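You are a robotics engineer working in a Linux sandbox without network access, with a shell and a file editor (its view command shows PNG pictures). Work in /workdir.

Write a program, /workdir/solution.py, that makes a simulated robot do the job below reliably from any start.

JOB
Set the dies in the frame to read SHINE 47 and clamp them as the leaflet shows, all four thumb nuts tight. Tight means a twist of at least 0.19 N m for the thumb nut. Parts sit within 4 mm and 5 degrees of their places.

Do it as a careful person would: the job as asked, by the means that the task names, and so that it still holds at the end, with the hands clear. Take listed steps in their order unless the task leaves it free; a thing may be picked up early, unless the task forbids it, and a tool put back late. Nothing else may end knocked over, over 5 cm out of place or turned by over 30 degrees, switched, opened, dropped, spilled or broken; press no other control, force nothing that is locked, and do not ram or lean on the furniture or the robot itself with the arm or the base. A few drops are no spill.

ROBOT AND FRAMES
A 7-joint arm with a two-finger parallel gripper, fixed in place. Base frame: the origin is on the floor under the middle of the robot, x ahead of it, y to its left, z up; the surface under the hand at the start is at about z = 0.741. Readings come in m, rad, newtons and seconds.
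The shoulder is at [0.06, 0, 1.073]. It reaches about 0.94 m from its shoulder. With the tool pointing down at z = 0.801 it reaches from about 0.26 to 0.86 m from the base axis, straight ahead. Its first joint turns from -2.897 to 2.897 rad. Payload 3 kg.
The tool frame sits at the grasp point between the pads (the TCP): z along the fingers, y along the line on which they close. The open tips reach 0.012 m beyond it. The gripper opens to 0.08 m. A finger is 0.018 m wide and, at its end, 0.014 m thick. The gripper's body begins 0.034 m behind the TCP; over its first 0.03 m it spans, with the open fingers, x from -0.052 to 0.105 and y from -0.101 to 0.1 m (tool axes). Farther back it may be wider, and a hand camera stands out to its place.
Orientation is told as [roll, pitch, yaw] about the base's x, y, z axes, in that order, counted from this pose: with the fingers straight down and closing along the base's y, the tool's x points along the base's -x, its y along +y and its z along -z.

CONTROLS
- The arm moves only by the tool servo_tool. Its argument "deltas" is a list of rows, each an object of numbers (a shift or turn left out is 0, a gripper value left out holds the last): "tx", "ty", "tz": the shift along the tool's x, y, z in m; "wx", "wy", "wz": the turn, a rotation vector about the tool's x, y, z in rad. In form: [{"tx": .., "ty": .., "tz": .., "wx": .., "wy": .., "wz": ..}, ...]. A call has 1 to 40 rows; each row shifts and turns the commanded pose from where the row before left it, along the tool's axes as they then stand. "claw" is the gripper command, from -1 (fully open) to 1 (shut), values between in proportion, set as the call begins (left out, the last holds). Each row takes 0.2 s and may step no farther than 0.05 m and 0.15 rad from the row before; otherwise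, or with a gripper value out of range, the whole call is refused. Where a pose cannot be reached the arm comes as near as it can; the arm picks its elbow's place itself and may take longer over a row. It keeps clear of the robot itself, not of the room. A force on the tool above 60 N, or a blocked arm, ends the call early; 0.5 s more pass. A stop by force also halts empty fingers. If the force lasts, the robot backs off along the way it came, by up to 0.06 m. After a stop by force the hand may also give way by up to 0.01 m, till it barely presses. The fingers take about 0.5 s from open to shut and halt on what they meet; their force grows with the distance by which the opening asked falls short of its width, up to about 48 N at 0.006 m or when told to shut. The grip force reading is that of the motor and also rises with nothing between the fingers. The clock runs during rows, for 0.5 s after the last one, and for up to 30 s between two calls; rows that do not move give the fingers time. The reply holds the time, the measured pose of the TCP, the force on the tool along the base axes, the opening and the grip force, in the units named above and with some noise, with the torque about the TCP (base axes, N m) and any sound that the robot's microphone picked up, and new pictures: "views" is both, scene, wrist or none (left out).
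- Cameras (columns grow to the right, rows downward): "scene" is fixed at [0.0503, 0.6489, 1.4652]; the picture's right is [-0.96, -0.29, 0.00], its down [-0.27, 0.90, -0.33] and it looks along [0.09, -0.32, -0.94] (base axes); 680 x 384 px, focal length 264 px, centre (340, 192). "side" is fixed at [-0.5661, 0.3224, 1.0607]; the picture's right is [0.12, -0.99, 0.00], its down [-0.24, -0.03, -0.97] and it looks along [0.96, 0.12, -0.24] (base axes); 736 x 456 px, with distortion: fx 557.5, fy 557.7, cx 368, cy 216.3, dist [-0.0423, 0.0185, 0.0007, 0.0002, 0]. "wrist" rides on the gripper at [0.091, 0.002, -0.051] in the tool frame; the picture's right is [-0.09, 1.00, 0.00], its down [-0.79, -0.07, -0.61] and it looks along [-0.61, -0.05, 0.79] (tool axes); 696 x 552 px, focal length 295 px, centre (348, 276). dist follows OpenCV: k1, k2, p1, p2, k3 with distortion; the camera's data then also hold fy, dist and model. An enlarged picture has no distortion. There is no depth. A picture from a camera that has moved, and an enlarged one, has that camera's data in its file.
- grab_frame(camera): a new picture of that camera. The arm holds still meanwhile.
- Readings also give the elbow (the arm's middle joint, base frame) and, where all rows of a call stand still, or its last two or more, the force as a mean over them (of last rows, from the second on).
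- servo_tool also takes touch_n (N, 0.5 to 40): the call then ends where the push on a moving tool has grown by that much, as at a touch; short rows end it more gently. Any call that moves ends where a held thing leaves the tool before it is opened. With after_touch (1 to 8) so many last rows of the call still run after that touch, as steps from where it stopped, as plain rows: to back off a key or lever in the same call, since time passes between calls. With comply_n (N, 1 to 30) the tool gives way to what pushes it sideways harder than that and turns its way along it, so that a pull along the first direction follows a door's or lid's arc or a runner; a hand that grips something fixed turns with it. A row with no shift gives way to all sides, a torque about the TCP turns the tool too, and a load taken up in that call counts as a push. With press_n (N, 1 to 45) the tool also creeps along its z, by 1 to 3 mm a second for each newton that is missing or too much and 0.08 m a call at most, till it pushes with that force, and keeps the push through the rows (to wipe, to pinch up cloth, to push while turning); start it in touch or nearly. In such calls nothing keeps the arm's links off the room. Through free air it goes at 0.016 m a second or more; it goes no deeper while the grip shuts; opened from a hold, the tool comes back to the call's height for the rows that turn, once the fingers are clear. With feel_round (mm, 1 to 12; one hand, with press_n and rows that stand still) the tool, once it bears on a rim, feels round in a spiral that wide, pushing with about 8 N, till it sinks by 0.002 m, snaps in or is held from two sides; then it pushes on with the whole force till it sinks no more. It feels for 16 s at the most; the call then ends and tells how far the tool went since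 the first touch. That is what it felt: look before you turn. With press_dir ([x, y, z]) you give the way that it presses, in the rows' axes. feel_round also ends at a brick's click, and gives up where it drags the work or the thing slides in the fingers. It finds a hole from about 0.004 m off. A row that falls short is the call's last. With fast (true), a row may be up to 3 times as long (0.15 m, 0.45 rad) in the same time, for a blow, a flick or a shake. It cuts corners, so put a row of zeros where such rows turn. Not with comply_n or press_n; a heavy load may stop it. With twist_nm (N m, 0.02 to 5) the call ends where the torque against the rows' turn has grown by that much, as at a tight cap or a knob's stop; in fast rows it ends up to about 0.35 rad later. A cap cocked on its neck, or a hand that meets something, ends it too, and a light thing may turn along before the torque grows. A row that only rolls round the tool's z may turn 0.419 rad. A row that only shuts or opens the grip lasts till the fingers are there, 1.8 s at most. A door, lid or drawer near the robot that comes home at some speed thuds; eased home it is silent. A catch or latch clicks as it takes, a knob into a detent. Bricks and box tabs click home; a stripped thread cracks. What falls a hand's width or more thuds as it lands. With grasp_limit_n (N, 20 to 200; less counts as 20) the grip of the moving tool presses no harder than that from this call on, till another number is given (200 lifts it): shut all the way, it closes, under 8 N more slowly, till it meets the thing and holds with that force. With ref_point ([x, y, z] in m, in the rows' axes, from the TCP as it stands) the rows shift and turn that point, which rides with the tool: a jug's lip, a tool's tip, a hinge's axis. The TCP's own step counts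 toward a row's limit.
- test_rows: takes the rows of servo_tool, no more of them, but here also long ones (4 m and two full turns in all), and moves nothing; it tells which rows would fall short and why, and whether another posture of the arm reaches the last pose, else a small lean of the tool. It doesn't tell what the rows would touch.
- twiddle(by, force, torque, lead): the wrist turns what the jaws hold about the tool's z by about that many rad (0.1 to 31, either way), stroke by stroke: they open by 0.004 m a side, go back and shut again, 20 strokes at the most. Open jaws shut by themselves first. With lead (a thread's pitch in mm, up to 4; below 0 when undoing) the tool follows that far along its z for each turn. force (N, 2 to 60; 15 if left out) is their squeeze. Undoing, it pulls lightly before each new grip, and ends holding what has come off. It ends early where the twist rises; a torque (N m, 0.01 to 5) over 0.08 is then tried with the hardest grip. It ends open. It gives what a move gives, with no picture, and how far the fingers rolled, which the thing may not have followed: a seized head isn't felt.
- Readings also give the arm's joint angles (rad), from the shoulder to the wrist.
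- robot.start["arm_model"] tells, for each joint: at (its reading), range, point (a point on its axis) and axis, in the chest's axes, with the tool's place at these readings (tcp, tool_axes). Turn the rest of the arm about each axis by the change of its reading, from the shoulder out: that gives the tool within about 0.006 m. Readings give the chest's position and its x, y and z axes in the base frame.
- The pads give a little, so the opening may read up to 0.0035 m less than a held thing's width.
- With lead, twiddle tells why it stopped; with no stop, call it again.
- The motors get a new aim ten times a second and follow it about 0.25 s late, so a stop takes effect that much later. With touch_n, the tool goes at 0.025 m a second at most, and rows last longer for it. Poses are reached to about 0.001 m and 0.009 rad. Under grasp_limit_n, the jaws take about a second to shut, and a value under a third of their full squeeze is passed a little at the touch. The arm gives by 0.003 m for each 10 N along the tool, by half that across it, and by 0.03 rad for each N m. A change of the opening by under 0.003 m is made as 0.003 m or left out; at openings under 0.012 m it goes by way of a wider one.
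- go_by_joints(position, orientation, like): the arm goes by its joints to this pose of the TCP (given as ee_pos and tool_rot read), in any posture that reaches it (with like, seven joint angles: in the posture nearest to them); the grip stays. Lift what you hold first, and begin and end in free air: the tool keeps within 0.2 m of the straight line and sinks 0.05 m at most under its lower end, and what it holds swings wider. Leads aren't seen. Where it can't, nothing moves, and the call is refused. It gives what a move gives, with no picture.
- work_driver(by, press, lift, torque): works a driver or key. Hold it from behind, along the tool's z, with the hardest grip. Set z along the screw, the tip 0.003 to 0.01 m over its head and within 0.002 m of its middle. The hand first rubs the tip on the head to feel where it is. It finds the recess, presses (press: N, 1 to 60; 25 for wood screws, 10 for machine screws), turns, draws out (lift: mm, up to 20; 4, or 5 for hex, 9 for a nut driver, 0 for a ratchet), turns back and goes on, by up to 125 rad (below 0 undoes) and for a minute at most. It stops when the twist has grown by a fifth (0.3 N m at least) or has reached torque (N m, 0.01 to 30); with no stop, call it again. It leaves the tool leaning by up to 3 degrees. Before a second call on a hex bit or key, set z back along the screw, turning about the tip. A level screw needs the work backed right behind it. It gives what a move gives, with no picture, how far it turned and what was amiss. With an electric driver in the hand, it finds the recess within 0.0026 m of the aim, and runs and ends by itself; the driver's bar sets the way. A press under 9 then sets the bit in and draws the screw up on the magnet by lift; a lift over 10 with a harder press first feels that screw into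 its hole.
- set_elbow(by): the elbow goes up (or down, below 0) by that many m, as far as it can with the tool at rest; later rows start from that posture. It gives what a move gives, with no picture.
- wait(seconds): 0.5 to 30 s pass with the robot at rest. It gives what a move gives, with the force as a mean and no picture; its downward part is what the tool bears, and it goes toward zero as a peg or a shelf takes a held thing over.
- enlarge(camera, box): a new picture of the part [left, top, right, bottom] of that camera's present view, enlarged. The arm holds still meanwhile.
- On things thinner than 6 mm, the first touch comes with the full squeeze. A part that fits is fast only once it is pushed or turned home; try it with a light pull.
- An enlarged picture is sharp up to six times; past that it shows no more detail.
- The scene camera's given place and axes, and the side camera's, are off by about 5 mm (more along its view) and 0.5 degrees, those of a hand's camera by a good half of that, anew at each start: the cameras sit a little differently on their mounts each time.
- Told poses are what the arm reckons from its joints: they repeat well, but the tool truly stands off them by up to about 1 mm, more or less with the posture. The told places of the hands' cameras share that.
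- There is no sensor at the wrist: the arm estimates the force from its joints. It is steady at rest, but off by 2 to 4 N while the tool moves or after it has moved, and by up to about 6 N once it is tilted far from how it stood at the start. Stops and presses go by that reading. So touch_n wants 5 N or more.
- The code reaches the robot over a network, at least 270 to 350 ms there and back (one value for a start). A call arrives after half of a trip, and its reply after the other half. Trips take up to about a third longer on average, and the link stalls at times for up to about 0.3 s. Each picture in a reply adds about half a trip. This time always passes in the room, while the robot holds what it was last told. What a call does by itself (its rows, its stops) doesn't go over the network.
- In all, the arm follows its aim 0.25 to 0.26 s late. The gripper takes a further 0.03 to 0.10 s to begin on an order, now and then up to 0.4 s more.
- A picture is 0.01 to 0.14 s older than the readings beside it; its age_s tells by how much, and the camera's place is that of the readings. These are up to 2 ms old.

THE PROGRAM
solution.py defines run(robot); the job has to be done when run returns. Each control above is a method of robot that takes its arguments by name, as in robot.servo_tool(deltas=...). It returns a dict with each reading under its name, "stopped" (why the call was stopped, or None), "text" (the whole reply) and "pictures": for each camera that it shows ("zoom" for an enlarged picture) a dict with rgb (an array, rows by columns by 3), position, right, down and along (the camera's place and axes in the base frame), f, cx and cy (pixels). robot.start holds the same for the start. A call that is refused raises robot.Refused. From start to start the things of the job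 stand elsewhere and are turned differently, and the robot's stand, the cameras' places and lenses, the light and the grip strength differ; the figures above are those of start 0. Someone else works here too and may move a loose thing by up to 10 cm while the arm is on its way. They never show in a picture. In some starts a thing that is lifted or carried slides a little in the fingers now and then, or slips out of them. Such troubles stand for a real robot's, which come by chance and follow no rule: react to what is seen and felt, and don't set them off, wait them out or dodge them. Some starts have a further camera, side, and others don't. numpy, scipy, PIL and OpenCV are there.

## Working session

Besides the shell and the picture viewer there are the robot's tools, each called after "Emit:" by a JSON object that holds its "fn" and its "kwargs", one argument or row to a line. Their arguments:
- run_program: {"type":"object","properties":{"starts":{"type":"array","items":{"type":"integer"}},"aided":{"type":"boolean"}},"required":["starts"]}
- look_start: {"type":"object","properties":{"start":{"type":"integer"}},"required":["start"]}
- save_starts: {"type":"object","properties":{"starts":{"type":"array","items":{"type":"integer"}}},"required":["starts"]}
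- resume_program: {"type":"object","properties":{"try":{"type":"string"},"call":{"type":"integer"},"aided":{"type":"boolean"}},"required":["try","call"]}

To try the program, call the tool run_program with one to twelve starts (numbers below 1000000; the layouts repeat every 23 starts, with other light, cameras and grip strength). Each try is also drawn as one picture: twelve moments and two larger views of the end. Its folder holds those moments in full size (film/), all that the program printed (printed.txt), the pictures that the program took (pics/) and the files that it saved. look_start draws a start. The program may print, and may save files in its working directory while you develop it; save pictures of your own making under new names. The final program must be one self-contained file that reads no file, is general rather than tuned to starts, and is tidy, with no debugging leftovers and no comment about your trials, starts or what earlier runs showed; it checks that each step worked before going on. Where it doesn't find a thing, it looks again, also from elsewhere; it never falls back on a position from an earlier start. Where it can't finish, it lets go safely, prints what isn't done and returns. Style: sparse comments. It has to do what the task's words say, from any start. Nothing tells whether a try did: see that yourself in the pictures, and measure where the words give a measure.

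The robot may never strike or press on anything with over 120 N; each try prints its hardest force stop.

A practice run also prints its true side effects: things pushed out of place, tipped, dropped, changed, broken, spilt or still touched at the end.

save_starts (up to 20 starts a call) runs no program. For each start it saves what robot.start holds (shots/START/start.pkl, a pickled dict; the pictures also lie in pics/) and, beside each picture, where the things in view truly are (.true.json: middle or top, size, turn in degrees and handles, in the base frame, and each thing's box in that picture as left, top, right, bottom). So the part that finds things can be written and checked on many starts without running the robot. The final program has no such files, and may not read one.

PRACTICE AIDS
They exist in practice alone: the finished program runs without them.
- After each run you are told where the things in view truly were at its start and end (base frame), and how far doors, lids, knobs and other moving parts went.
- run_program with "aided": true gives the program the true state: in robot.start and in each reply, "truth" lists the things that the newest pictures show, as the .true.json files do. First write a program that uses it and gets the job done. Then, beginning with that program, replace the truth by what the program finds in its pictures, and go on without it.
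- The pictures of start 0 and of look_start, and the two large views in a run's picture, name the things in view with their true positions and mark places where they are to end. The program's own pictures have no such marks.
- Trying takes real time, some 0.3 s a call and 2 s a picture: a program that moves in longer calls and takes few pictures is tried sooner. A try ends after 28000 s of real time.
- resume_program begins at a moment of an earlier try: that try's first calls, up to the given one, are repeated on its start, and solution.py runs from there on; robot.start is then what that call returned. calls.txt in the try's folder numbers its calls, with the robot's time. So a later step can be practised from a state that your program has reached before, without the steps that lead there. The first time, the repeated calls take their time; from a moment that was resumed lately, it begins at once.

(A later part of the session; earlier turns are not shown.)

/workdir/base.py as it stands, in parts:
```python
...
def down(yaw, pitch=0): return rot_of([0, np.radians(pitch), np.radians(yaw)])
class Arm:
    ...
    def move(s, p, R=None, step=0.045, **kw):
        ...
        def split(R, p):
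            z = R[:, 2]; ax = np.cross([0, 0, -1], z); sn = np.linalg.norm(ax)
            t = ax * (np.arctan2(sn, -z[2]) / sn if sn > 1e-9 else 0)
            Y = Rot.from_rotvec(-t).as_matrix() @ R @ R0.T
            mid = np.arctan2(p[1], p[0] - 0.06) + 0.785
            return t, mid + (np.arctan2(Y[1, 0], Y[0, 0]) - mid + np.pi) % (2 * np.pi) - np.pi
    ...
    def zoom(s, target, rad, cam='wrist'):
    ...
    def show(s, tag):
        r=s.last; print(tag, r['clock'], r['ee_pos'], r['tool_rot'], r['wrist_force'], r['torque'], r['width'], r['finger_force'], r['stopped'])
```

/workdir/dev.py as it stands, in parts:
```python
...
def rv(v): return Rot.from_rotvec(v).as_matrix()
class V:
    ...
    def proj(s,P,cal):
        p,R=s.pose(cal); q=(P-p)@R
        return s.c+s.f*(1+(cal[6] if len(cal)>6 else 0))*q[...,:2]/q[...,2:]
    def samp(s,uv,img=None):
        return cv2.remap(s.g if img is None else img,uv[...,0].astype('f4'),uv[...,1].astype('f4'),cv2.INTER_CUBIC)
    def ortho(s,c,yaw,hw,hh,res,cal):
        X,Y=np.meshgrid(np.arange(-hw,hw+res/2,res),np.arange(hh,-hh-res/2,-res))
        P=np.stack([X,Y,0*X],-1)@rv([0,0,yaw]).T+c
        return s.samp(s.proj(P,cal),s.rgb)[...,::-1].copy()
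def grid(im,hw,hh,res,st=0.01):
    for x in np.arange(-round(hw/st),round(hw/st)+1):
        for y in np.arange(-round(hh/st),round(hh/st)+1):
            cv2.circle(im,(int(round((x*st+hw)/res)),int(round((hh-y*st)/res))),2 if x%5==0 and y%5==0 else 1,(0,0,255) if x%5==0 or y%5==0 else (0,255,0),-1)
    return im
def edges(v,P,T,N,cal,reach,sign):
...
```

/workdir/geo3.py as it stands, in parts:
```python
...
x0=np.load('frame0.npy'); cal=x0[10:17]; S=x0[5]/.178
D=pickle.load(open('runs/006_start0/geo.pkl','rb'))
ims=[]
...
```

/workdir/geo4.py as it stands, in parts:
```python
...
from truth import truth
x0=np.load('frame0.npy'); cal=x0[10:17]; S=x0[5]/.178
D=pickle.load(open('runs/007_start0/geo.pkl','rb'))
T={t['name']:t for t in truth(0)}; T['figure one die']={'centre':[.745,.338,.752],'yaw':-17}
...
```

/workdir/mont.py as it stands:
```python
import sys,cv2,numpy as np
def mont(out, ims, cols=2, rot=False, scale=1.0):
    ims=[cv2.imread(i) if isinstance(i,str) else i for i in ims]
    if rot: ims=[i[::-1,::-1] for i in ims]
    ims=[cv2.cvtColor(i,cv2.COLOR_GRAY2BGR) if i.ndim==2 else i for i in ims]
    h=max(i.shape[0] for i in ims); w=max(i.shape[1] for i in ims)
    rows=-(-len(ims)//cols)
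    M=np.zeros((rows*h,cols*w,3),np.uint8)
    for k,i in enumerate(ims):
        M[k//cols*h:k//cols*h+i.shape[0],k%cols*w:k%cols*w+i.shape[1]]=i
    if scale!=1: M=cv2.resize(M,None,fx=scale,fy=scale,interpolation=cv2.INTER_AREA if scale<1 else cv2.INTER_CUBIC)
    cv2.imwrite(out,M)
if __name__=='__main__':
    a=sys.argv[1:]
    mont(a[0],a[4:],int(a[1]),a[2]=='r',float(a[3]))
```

View /workdir/v/a.png

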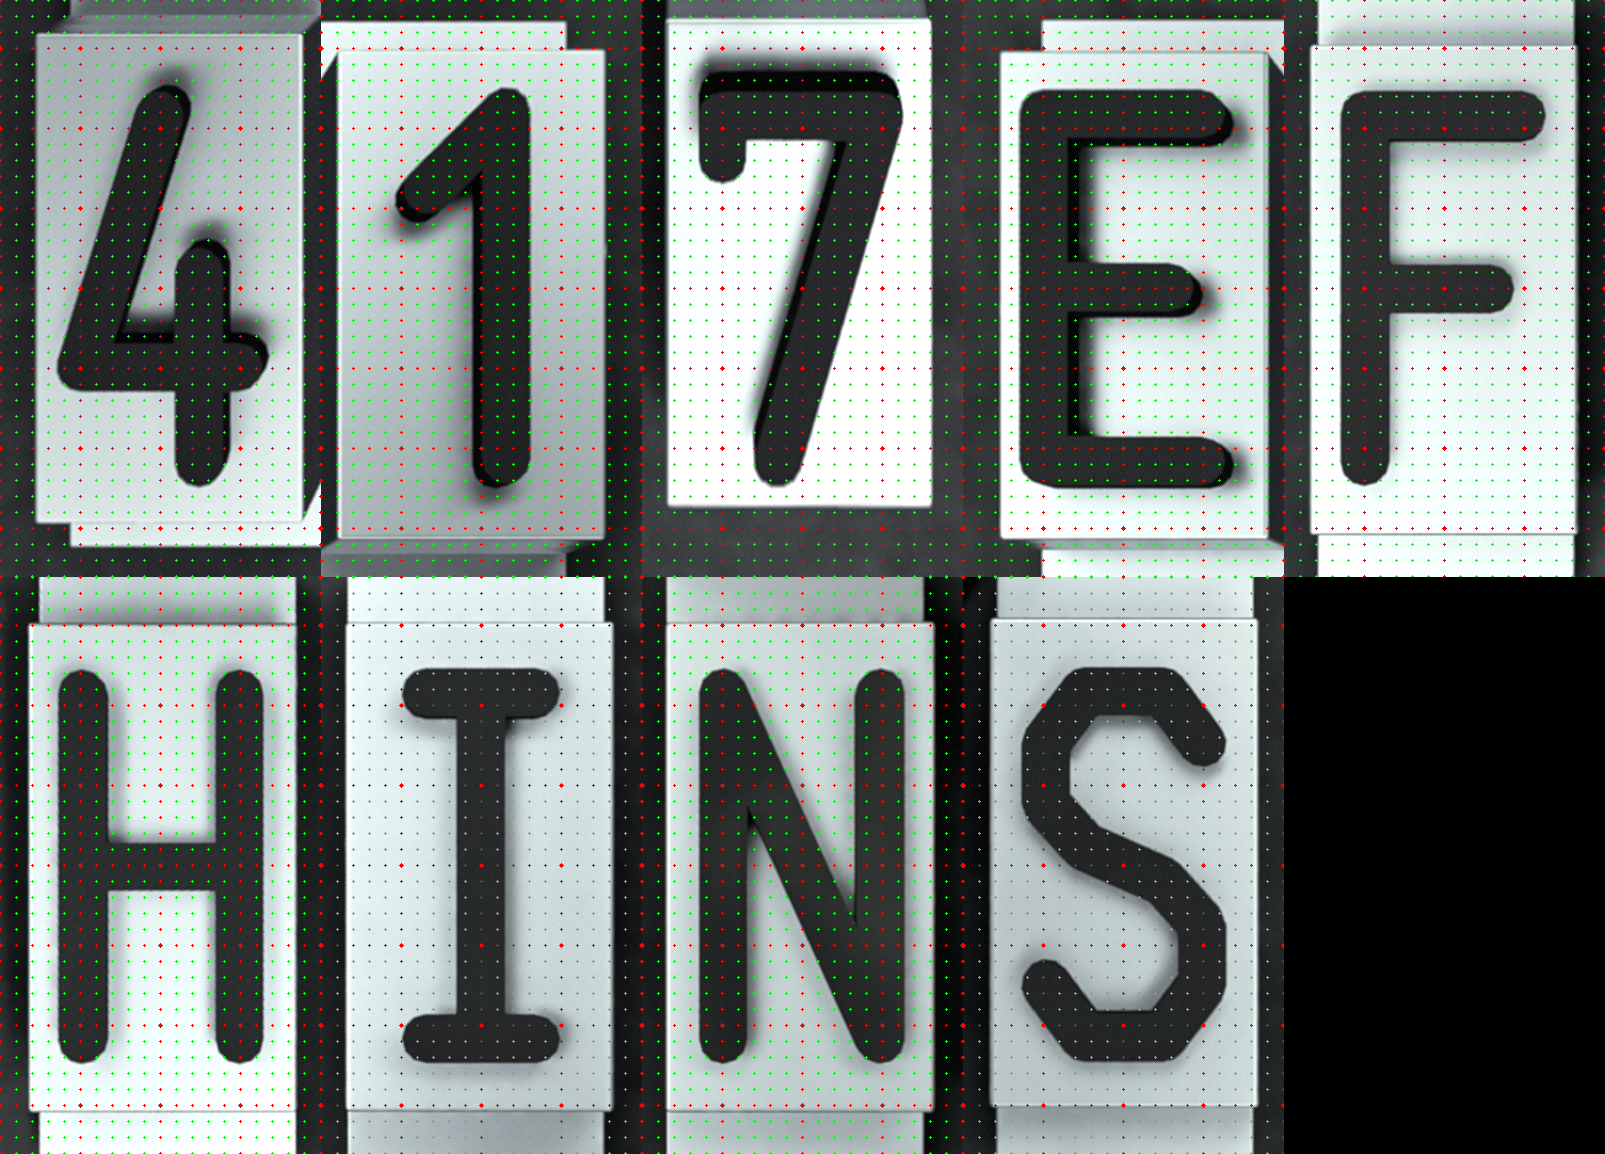

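```bash
cd /workdir
cat > geo5.py <<'EOF'
from geo2 import *
x0=np.load('frame0.npy'); cal=x0[10:17]; S=x0[5]/.178
D=pickle.load(open('runs/007_start0/geo.pkl','rb'))
D6=pickle.load(open('runs/006_start0/geo.pkl','rb'))
def side(v,c,hw,h0,h1,res=.00008):
    d=c-v.p0; d[2]=0; d/=np.linalg.norm(d); e=np.array([d[1],-d[0],0])
    X,Z=np.meshgrid(np.arange(-hw,hw+res/2,res),np.arange(h1,h0-res/2,-res))
    im=v.samp(v.proj(c+S*X[...,None]*e+S*Z[...,None]*[0,0,1],cal),v.rgb)[...,::-1].copy()
    im=(255*(im/255.)**.6).astype('u1')
    print('elev',np.degrees(np.arctan2((v.p0-c)[2],np.hypot(*(v.p0-c)[:2]))))
    return grid(im,hw,(h1-h0)/2,res,.002)
def circ(x,r):
    a=np.linspace(0,2*np.pi,40,endpoint=False); N=np.stack([np.cos(a),np.sin(a),0*a],1)
    return x[:3]+r*N,np.stack([-N[:,1],N[:,0],0*a],1),N
def fitc(Vs,x,sign,reaches):
    for reach in reaches:
        P,T,N=circ(x,x[3]); obs=[edges(v,P,T,N,cal,reach,sign*np.ones(40)) for v in Vs]
        res=lambda x:np.concatenate([(((v.proj(circ(x,x[3])[0],cal)-u)*nn).sum(1))[ok] for v,(u,nn,ok) in zip(Vs,obs)])
        x=least_squares(res,x,loss='cauchy',f_scale=reach/4,x_scale=1e-3).x
    print(x*1e3,x[3]/S*1e3,np.median(abs(res(x)))); return x
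Vn=[V(D[k]) for k in D if k[0]=='thumb nut']
x=fitc(Vn,np.array([.143,.4765,.7585,.0134]),-1,(15,10,6,4))
ims=[side(Vn[1],x[:3]*[1,1,0]+[0,0,.7412],.018,-.01,.03),grid(Vn[0].ortho(x[:3],0,.018*S,.02*S,.00008*S,cal),.018,.02,.00008,.002)]
hs=[]
for n,sg in(('clamp bar',-1),('clamp bar2',1)):
    Vb=[V(D[k]) for k in D if k[0]==n]
    hs.append(fitc(Vb,np.array([.391+sg*.149,.2905-sg*.0104,.7515,.004]),1,(25,15,10,6,4)))
print('hole dist',np.linalg.norm(hs[0][:3]-hs[1][:3])/S)
ims.append(grid(Vb[0].ortho(hs[1][:3],np.arctan2(*(hs[1]-hs[0])[1::-1]),.018*S,.02*S,.00008*S,cal),.018,.02,.00008,.002))
for k,sx,sy in((('FR',86,-15),1,1),(('FL',86,-15),-1,1),(('FL',176,20),-1,-1)):
    ims.append(side(V(D6[k]),x0[:3]+rv([x0[8],x0[9],0])@rv([0,0,x0[3]])@[sx*.145*S,sy*.0433*S,0],.018,-.01,.03))
mont('v/a.png',ims,3)
EOF
python3 geo5.py
```

```text
[142.48 476.62 758.37  13.92] 13.507776198920793 0.8736144714100771
elev 46.249435413016805
[241.75 301.82 751.38   4.16] 4.034171961927356 0.5185472935136246
[540.1  278.37 751.54   4.17] 4.043965972558958 0.6241799815117974
hole dist 0.29041078109175883
elev 38.478576783953315
elev 39.80028244332506
elev 58.0399389821168
```

View /workdir/v/a.png

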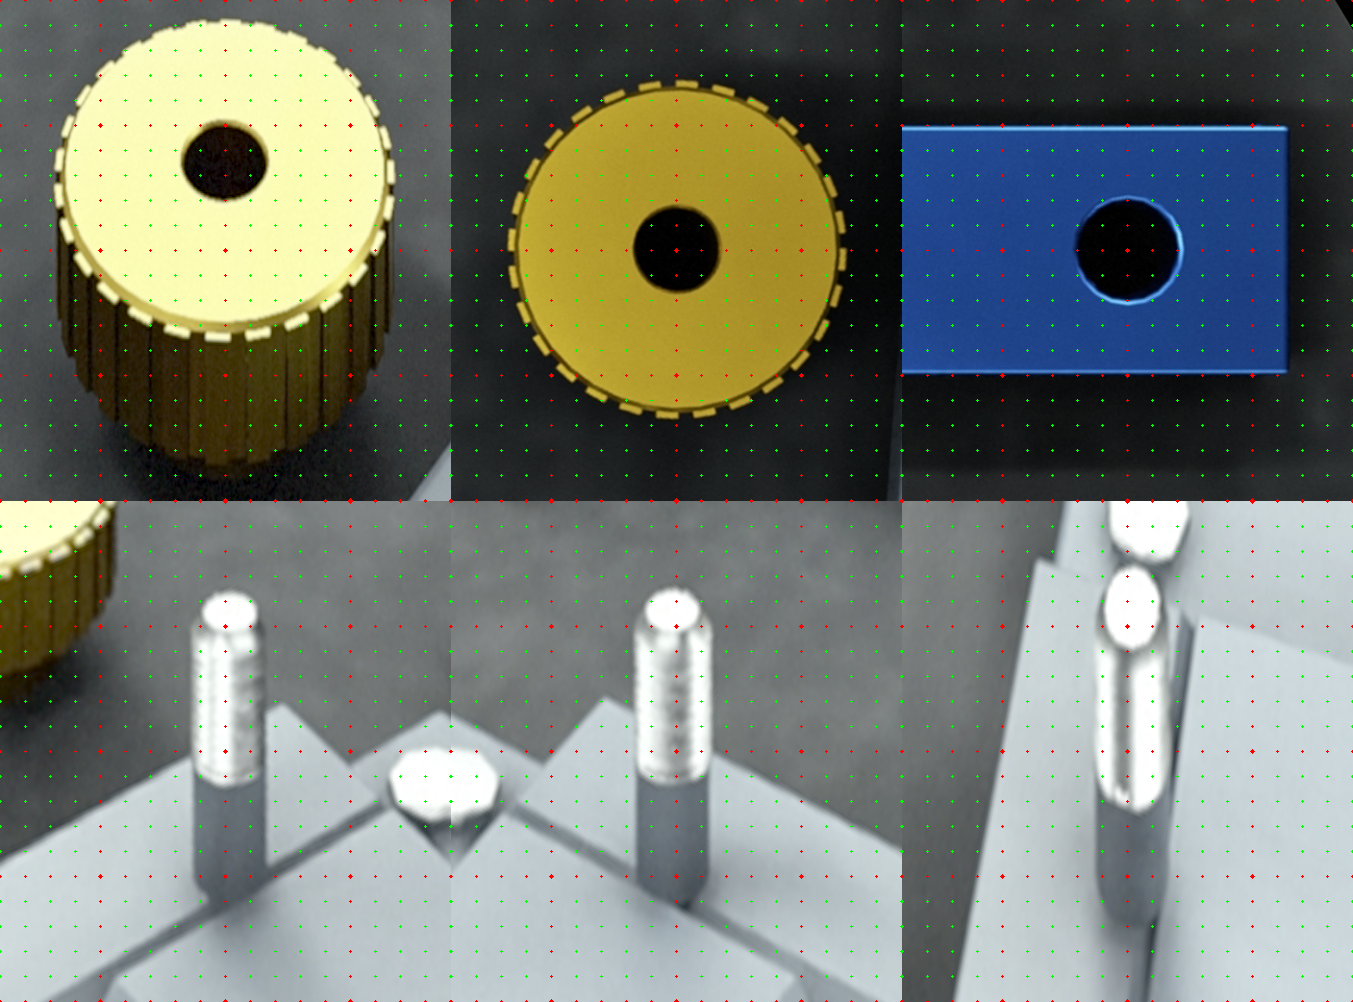

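```bash
cd /workdir
cat base.py > solution.py; cat >> solution.py <<'EOF'
def run(robot):
    a = Arm(robot); out={}
    S=1.0305; Z=0.7413; F=np.array([.34671,.46715,Z]); FY=np.degrees(-0.07319); RF=Rot.from_euler('z',FY,degrees=True).as_matrix()
    up=lambda h:np.array([0,0,h])
    fr=lambda x,y,z=0:F+RF@np.array([x,y,z])*S/1000
    def claw(w): a.move(a.cp,claw=1-w/0.04); a.show('claw')
    def pics(n):
        out[n,'w']=a.zoom(a.p-up(.015),0.06); out[n,'s']=a.zoom(a.p-up(.015),0.06,'side'); out[n,'W']=robot.grab_frame(camera='wrist')['pictures']['wrist']; out[n,'tool']=(a.p,a.R,a.last['width'])
    def pick(xy,yaw,h,w=0.08):
        p=np.array([*xy,Z+h]); a.move(a.cp*[1,1,0]+up(max(a.cp[2],Z+.09))); a.move(p+up(.06),down(yaw),claw=1-w/0.04); a.move(p); a.show('at'); claw(0); a.move(p+up(.06)); a.show('lifted')
    for n,xy,yaw,x in (('S',(.29784,.57205),120.8,-113.5),('H',(.01973,.51784),82.9,-79.5)):
        pick(xy,yaw,.0217)
        a.move(fr(x+3,0,8)+up(.07),down(FY)); a.move(fr(x+3,0,8)+up(.0217+.022)); pics(n)
        a.move(fr(x+3,0,8)+up(.0217+.001),step=.004); a.show('down')
        for d in (1,0,-1,-2):
            a.move(fr(x+d,0,8)+up(.0217+.001)); a.show('slide %s %s'%(d,(RF.T@(a.p-F)/S*1000).round(2)))
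        a.move(fr(x-.5,0,8)+up(.0217-.001)); a.show('seat'); pics(n+'2')
        claw(.072); a.move(a.cp+up(.06))
    pick((.39093,.2901),-4.49,.016,.04)
    a.move(fr(0,-43,41)+up(.03),down(FY)); a.move(fr(0,-43,41)+up(.016)); a.show('bar hover'); pics('bar')
    out['barend','w']=a.zoom(fr(145,-43,41),0.03)
    a.move(fr(0,-43,30)+up(.012),step=.004); a.show('bar down'); claw(.028); print(a.last['text'][-200:]); a.move(a.cp+up(.06))
    pick((.14248,.47662),80,.018,.045)
    a.move(fr(-145,-43,41)+up(.04),down(FY)); a.move(fr(-145,-43,43)+up(.018)); pics('nut')
    a.move(fr(-145,-43,30)+up(.018),step=.001,touch_n=6); a.show('nut touch'); print('bottom',(a.p[2]-.018-Z)/S); pics('nut2')
    for i in range(4):
        a.last=robot.twiddle(by=25,force=15,torque=0.27,lead=1.0); print({k:v for k,v in a.last.items() if k not in('truth','text','chest axes','chest position')}); print('bottom',(a.p[2]-.018-Z)/S); pics('tw%d'%i)
    a.cp,a.cR=a.p,a.R
    a.move(a.cp+up(.1))
    pickle.dump(out, open('exp.pkl', 'wb'))
EOF
```

```text
(no output)
```

Emit:
{"fn": "run_program", "kwargs": {
  "starts": [0],
  "aided": true
}}

```text
start 0: the program ran to its end; ended at 284 s after 87 calls; force stops 0; side effects: none; picture: runs/010_start0/film.png
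truly, at the start (base frame, m): letter s die middle [0.298, 0.571, 0.752], turned 121.0 degrees; letter h die middle [0.02, 0.517, 0.752], turned -97.0 degrees; letter i die middle [0.102, 0.339, 0.752], turned 6.0 degrees; letter n die middle [0.132, 0.615, 0.752], turned 11.0 degrees; letter e die middle [0.582, 0.492, 0.752], turned -107.0 degrees; die spacer middle [-0.022, 0.32, 0.752], turned -97.0 degrees; figure four die middle [0.642, 0.34, 0.752], turned 158.0 degrees; figure seven die middle [0.743, 0.523, 0.752], turned 120.0 degrees; clamp bar middle [0.391, 0.29, 0.746], turned -4.0 degrees; clamp bar middle [0.376, 0.363, 0.746], turned 5.0 degrees; thumb nut middle [0.183, 0.614, 0.75], turned -94.0 degrees; thumb nut middle [0.555, 0.412, 0.75], turned -176.0 degrees; thumb nut middle [0.143, 0.476, 0.75], turned -132.0 degrees; thumb nut middle [0.513, 0.552, 0.75], turned -2.0 degrees; letter f die middle [-0.089, 0.399, 0.752], turned -41.0 degrees; leaflet middle [0.311, 0.769, 0.876], turned -7.0 degrees
truly, at the end (base frame, m): letter s die middle [0.306, 0.573, 0.752], turned 120.0 degrees; letter h die middle [0.266, 0.472, 0.76], turned 176.0 degrees; letter i die middle [0.102, 0.339, 0.752], turned 6.0 degrees; letter n die middle [0.132, 0.615, 0.752], turned 11.0 degrees; letter e die middle [0.582, 0.492, 0.752], turned -107.0 degrees; die spacer middle [-0.022, 0.32, 0.752], turned -97.0 degrees; figure four die middle [0.642, 0.34, 0.752], turned 158.0 degrees; figure seven die middle [0.743, 0.523, 0.752], turned 120.0 degrees; clamp bar middle [0.344, 0.423, 0.763], turned -4.0 degrees; clamp bar middle [0.376, 0.363, 0.746], turned 5.0 degrees; thumb nut middle [0.183, 0.614, 0.75], turned -94.0 degrees; thumb nut middle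 [0.555, 0.412, 0.75], turned -176.0 degrees; thumb nut middle [0.195, 0.433, 0.777], turned -92.0 degrees; thumb nut middle [0.513, 0.552, 0.75], turned -2.0 degrees; letter f die middle [-0.089, 0.399, 0.752], turned -41.0 degrees; leaflet middle [0.311, 0.769, 0.876], turned -7.0 degrees
05] 0.0451 0.1 None
claw 92.3 [0.143, 0.4758, 0.7616] [-0.005, 0.0, 1.401] [-1.2, -2.8, 6.9] [0.16, -0.16, 0.1] 0.0259 48.6 None
lifted 93.9 [0.1435, 0.4758, 0.8196] [0.0, 0.003, 1.401] [-1.9, 0.1, -1.2] [0.22, 0.01, 0.11] 0.0259 47.7 None
STOP stopped in row 10: the force on the tool changed by as much as was asked; the commanded pose now lies on the row's line, as far along as the tool got
nut touch 103.4 [0.1944, 0.4337, 0.7957] [-0.002, 0.004, -0.064] [-4.5, -0.6, -0.4] [0.04, 0.15, 0.02] 0.0259 47.9 stopped in row 10: the force on the tool changed by as much as was asked; the commanded pose now lies on the row's line, as far along as the tool got
bottom 0.035322658903444916
{'stopped': None, 'clock': 166.7, 'ee_pos': [0.1942, 0.4338, 0.7944], 'tool_rot': [-0.008, 0.01, -1.126], 'wrist_force': [-1.8, -1.8, -0.2], 'mean force': [-1.85, -1.78, -0.09], 'torque': [0.08, -0.12, 0.0], 'width': 0.0413, 'finger_force': 0.1, 'joint angles': [1.66, 0.349, -0.325, 2.517, 0.407, 0.314, 2.093], 'elbow': [0.07, 0.1829, 1.3431], 'fingers rolled': 16.755, 'strokes': 6, 'pictures': {}}
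bottom 0.03406113537117906
{'stopped': None, 'clock': 230.4, 'ee_pos': [0.1947, 0.4333, 0.7932], 'tool_rot': [0.004, 0.019, -1.136], 'wrist_force': [-1.0, -0.3, 0.2], 'mean force': [-1.44, -0.48, 0.34], 'torque': [-0.14, -0.01, 0.2], 'width': 0.041, 'finger_force': 0.1, 'joint angles': [1.66, 0.351, -0.318, 2.525, 0.419, 0.288, 2.093], 'elbow': [0.0699, 0.1841, 1.3432], 'fingers rolled': 15.708, 'strokes': 6, 'pictures': {}}
bottom 0.03289665211062595
{'stopped': 'the twist at the wrist rose to the torque asked for', 'clock': 265.7, 'ee_pos': [0.1948, 0.4332, 0.7929], 'tool_rot': [0.0, -0.012, 1.859], 'wrist_force': [-2.0, -0.4, -0.7], 'mean force': [-1.97, -0.6, -0.64], 'torque': [0.0, -0.27, -0.09], 'width': 0.0405, 'finger_force': 0.0, 'joint angles': [0.935, 0.344, 0.274, 2.531, -0.305, 0.281, -0.372], 'elbow': [0.1499, 0.1589, 1.3438], 'fingers rolled': 3.211, 'strokes': 4, 'pictures': {}}
bottom 0.0326055312954877
{'stopped': 'the twist at the wrist rose to the torque asked for', 'clock': 280.0, 'ee_pos': [0.1948, 0.4332, 0.7927], 'tool_rot': [0.0, -0.014, 1.77], 'wrist_force': [-1.1, -0.2, -0.1], 'mean force': [-1.08, -0.32, -0.17], 'torque': [-0.08, -0.17, 0.14], 'width': 0.0397, 'finger_force': 0.0, 'joint angles': [0.951, 0.342, 0.26, 2.532, -0.293, 0.278, -0.291], 'elbow': [0.148, 0.16, 1.344], 'fingers rolled': 0.035, 'strokes': 2, 'pictures': {}}
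bottom 0.032411450752062095
```

```bash
cd /workdir; cut -c1-170 runs/010_start0/printed.txt | grep -v -e '^{' -e chest -e elbow | head -34; python3 -c "
from dev import *
D=pickle.load(open('runs/010_start0/exp.pkl','rb'))
g=lambda k:D[k]['rgb'][::-1,::-1,::-1] if k[1]!='s' else D[k]['rgb'][:,20:716,::-1]
mont('v/a.png',[g(k) for k in [('H','W'),('H2','w'),('H2','s'),('bar','W'),('barend','w'),('nut','W'),('nut','w'),('nut2','s'),('tw3','w')]],3,scale=0.85)
"
```

```text
at 7.7 [0.2972, 0.5713, 0.7621] [0.002, 0.002, 2.112] [-1.1, -0.9, 0.6] [0.12, -0.11, 0.02] 0.0799 0.0 None
claw 9.3 [0.2972, 0.5713, 0.7623] [0.002, 0.002, 2.112] [-1.7, -1.3, 0.0] [0.2, -0.19, 0.03] 0.0635 48.2 None
STOP stopped in row 4: the held thing left the tool; the commanded pose is now the measured one
lifted 10.8 [0.2973, 0.5717, 0.8232] [0.0, 0.002, 2.112] [-1.7, -0.7, 0.8] [-0.02, -0.07, 0.24] 0.0111 0.0 stopped in row 4: the held thing left the tool; the commanded p
down 20.9 [0.2337, 0.4757, 0.7728] [0.0, 0.0, -0.07] [-1.5, -0.4, 0.6] [-0.01, -0.07, -0.1] 0.0 36.9 None
slide 1 [-111.58   -0.45   30.76] 22.3 [0.232, 0.4751, 0.773] [0.0, 0.0, -0.07] [-1.4, -0.2, 0.6] [-0.04, -0.05, -0.06] 0.0 37.0 None
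slide 0 [-1.1298e+02  4.0000e-02  3.0570e+01] 23.7 [0.2306, 0.4757, 0.7728] [0.0, 0.0, -0.07] [-1.2, -0.6, 0.9] [-0.05, -0.08, -0.1] 0.0 37.1 None
slide -1 [-113.93   -0.23   30.57] 25.1 [0.2296, 0.4755, 0.7728] [0.0, 0.0, -0.07] [-1.3, -0.1, 0.5] [-0.1, -0.08, -0.13] 0.0 36.7 None
slide -2 [-115.03    0.18   30.47] 26.6 [0.2285, 0.476, 0.7727] [0.0, 0.0, -0.07] [-0.9, -0.7, 0.9] [-0.02, -0.06, -0.13] 0.0 37.0 None
seat 28.0 [0.2295, 0.4755, 0.7706] [0.0, 0.0, -0.07] [-0.7, -0.7, 0.6] [0.07, 0.0, -0.16] 0.0 37.0 None
claw 31.4 [0.2295, 0.4755, 0.7706] [0.0, 0.0, -0.07] [-0.9, -0.7, 0.6] [0.06, -0.02, -0.16] 0.0721 0.1 None
at 39.8 [0.0197, 0.5164, 0.7637] [-0.002, 0.0, 1.448] [-1.0, 0.3, 0.7] [-0.04, -0.02, 0.2] 0.0799 0.0 None
claw 41.5 [0.0197, 0.5165, 0.7632] [0.0, 0.0, 1.448] [-0.9, -1.2, -0.2] [0.13, -0.05, 0.2] 0.0635 48.4 None
lifted 43.2 [0.0201, 0.5167, 0.8231] [0.0, 0.002, 1.448] [-1.7, -2.4, -0.6] [0.29, 0.07, 0.12] 0.0635 47.7 None
down 52.1 [0.2689, 0.4727, 0.7722] [-0.002, 0.002, -0.064] [-1.1, -1.0, -0.2] [0.25, -0.07, -0.14] 0.0635 47.9 None
slide 1 [-77.97   0.36  30.57] 53.7 [0.2666, 0.4734, 0.7728] [-0.002, 0.002, -0.064] [-1.1, -0.8, -0.8] [0.27, -0.09, -0.13] 0.0635 47.2 None
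slide 0 [-7.863e+01  2.000e-02  3.008e+01] 55.2 [0.2659, 0.4731, 0.7723] [-0.002, 0.002, -0.064] [-0.8, -1.2, -1.4] [0.31, -0.04, -0.16] 0.0635 48.1 None
slide -1 [-79.76  -0.45  30.66] 56.7 [0.2647, 0.4727, 0.7729] [-0.002, 0.002, -0.064] [-2.1, -1.2, -1.0] [0.28, -0.17, -0.19] 0.0635 48.2 None
slide -2 [-8.087e+01  5.000e-02  2.999e+01] 58.1 [0.2636, 0.4733, 0.7722] [-0.002, 0.002, -0.064] [-1.3, -0.6, -1.5] [0.17, -0.11, -0.11] 0.0635 47.8 None
seat 59.5 [0.2649, 0.4728, 0.7716] [0.0, 0.002, -0.064] [-1.7, -1.2, 2.7] [0.23, -0.07, -0.17] 0.0635 47.5 None
claw 62.7 [0.2648, 0.4727, 0.7706] [0.0, 0.002, -0.073] [-1.9, -0.6, 1.0] [0.07, -0.1, -0.17] 0.0724 0.1 None
at 69.6 [0.3922, 0.2908, 0.7575] [0.0, 0.0, -0.073] [-0.8, 0.0, 1.5] [0.14, -0.05, -0.03] 0.0405 0.0 None
claw 71.2 [0.3921, 0.2907, 0.7576] [0.0, 0.0, -0.073] [-0.2, -1.0, 0.7] [0.25, -0.02, -0.05] 0.02 48.2 None
lifted 72.8 [0.3919, 0.29, 0.8177] [0.0, 0.002, -0.073] [-1.0, -0.7, -2.2] [0.04, 0.0, -0.1] 0.02 47.9 None
bar hover 76.3 [0.3441, 0.4233, 0.7998] [0.0, 0.002, -0.073] [-1.6, -0.7, -1.5] [-0.01, 0.02, 0.03] 0.02 48.4 None
bar down 80.5 [0.344, 0.4233, 0.7851] [0.0, 0.002, -0.073] [-1.5, -0.1, -2.1] [0.06, -0.11, 0.0] 0.02 48.1 None
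claw 82.3 [0.344, 0.4233, 0.7852] [0.0, 0.002, -0.073] [-1.3, -0.2, 0.5] [0.07, -0.09, -0.01] 0.0278 0.0 None
 0.754]
joints allow a turn about the tool's z of: [1.745, -5.411]
at 90.6 [0.1432, 0.4753, 0.7616] [-0.005, 0.0, 1.398] [-1.6, -4.5, 8.6] [0.03, -0.3, 0.05] 0.0451 0.1 None
claw 92.3 [0.143, 0.4758, 0.7616] [-0.005, 0.0, 1.401] [-1.2, -2.8, 6.9] [0.16, -0.16, 0.1] 0.0259 48.6 None
lifted 93.9 [0.1435, 0.4758, 0.8196] [0.0, 0.003, 1.401] [-1.9, 0.1, -1.2] [0.22, 0.01, 0.11] 0.0259 47.7 None
STOP stopped in row 10: the force on the tool changed by as much as was asked; the commanded pose now lies on the row's line, as far along as the tool got
nut touch 103.4 [0.1944, 0.4337, 0.7957] [-0.002, 0.004, -0.064] [-4.5, -0.6, -0.4] [0.04, 0.15, 0.02] 0.0259 47.9 stopped in row 10: the force on the tool changed by as 
```

View /workdir/v/a.png

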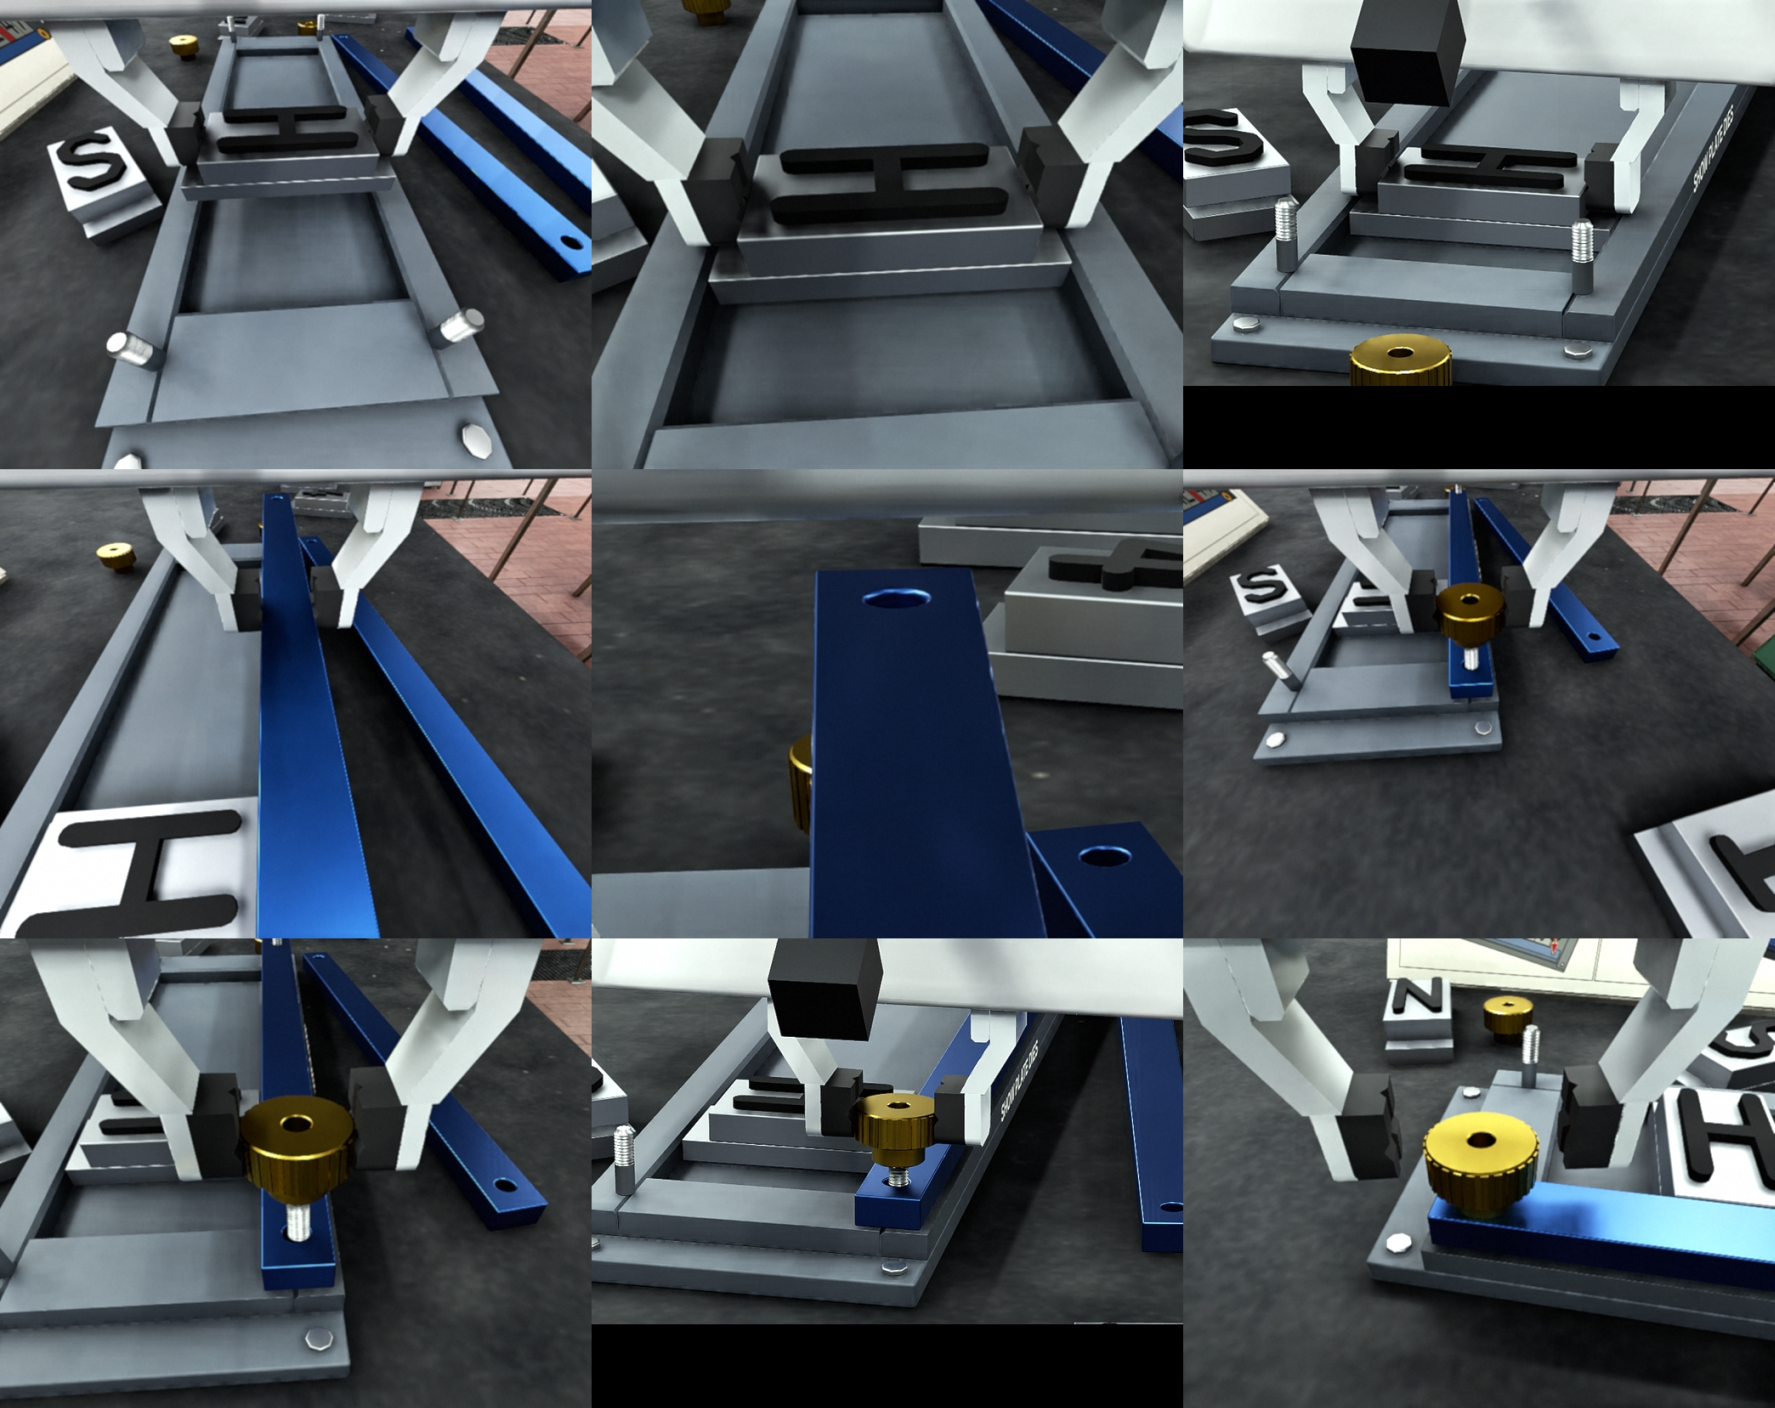

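```bash
cd /workdir
grep -n twiddle runs/010_start0/calls.txt
cat base.py > solution.py; cat >> solution.py <<'EOF'
def run(robot):
    def nut():
        r=robot.grab_frame(camera='wrist'); return [(t['centre'],t['yaw'],t['tilt']) for t in r['truth'] if t['name']=='thumb nut' and t['centre'][2]>.76]
    print(nut())
    for tq in (0.07,0.12,0.2,0.27,0.27,0.35,0.45,0.55,0.7,0.85,1.0,1.3):
        r=robot.twiddle(by=8 if tq<.1 else 2,force=15,torque=tq,lead=1.2); print(tq,r['stopped'],r['fingers rolled'],r['strokes'],r['ee_pos'],[l for l in r['text'].split('\n') if 'sound' in l or 'crack' in l or 'hear' in l],nut())
EOF
```

```text
71:71 166.7 s twiddle
75:75 230.4 s twiddle
79:79 265.7 s twiddle
83:83 280.0 s twiddle
```

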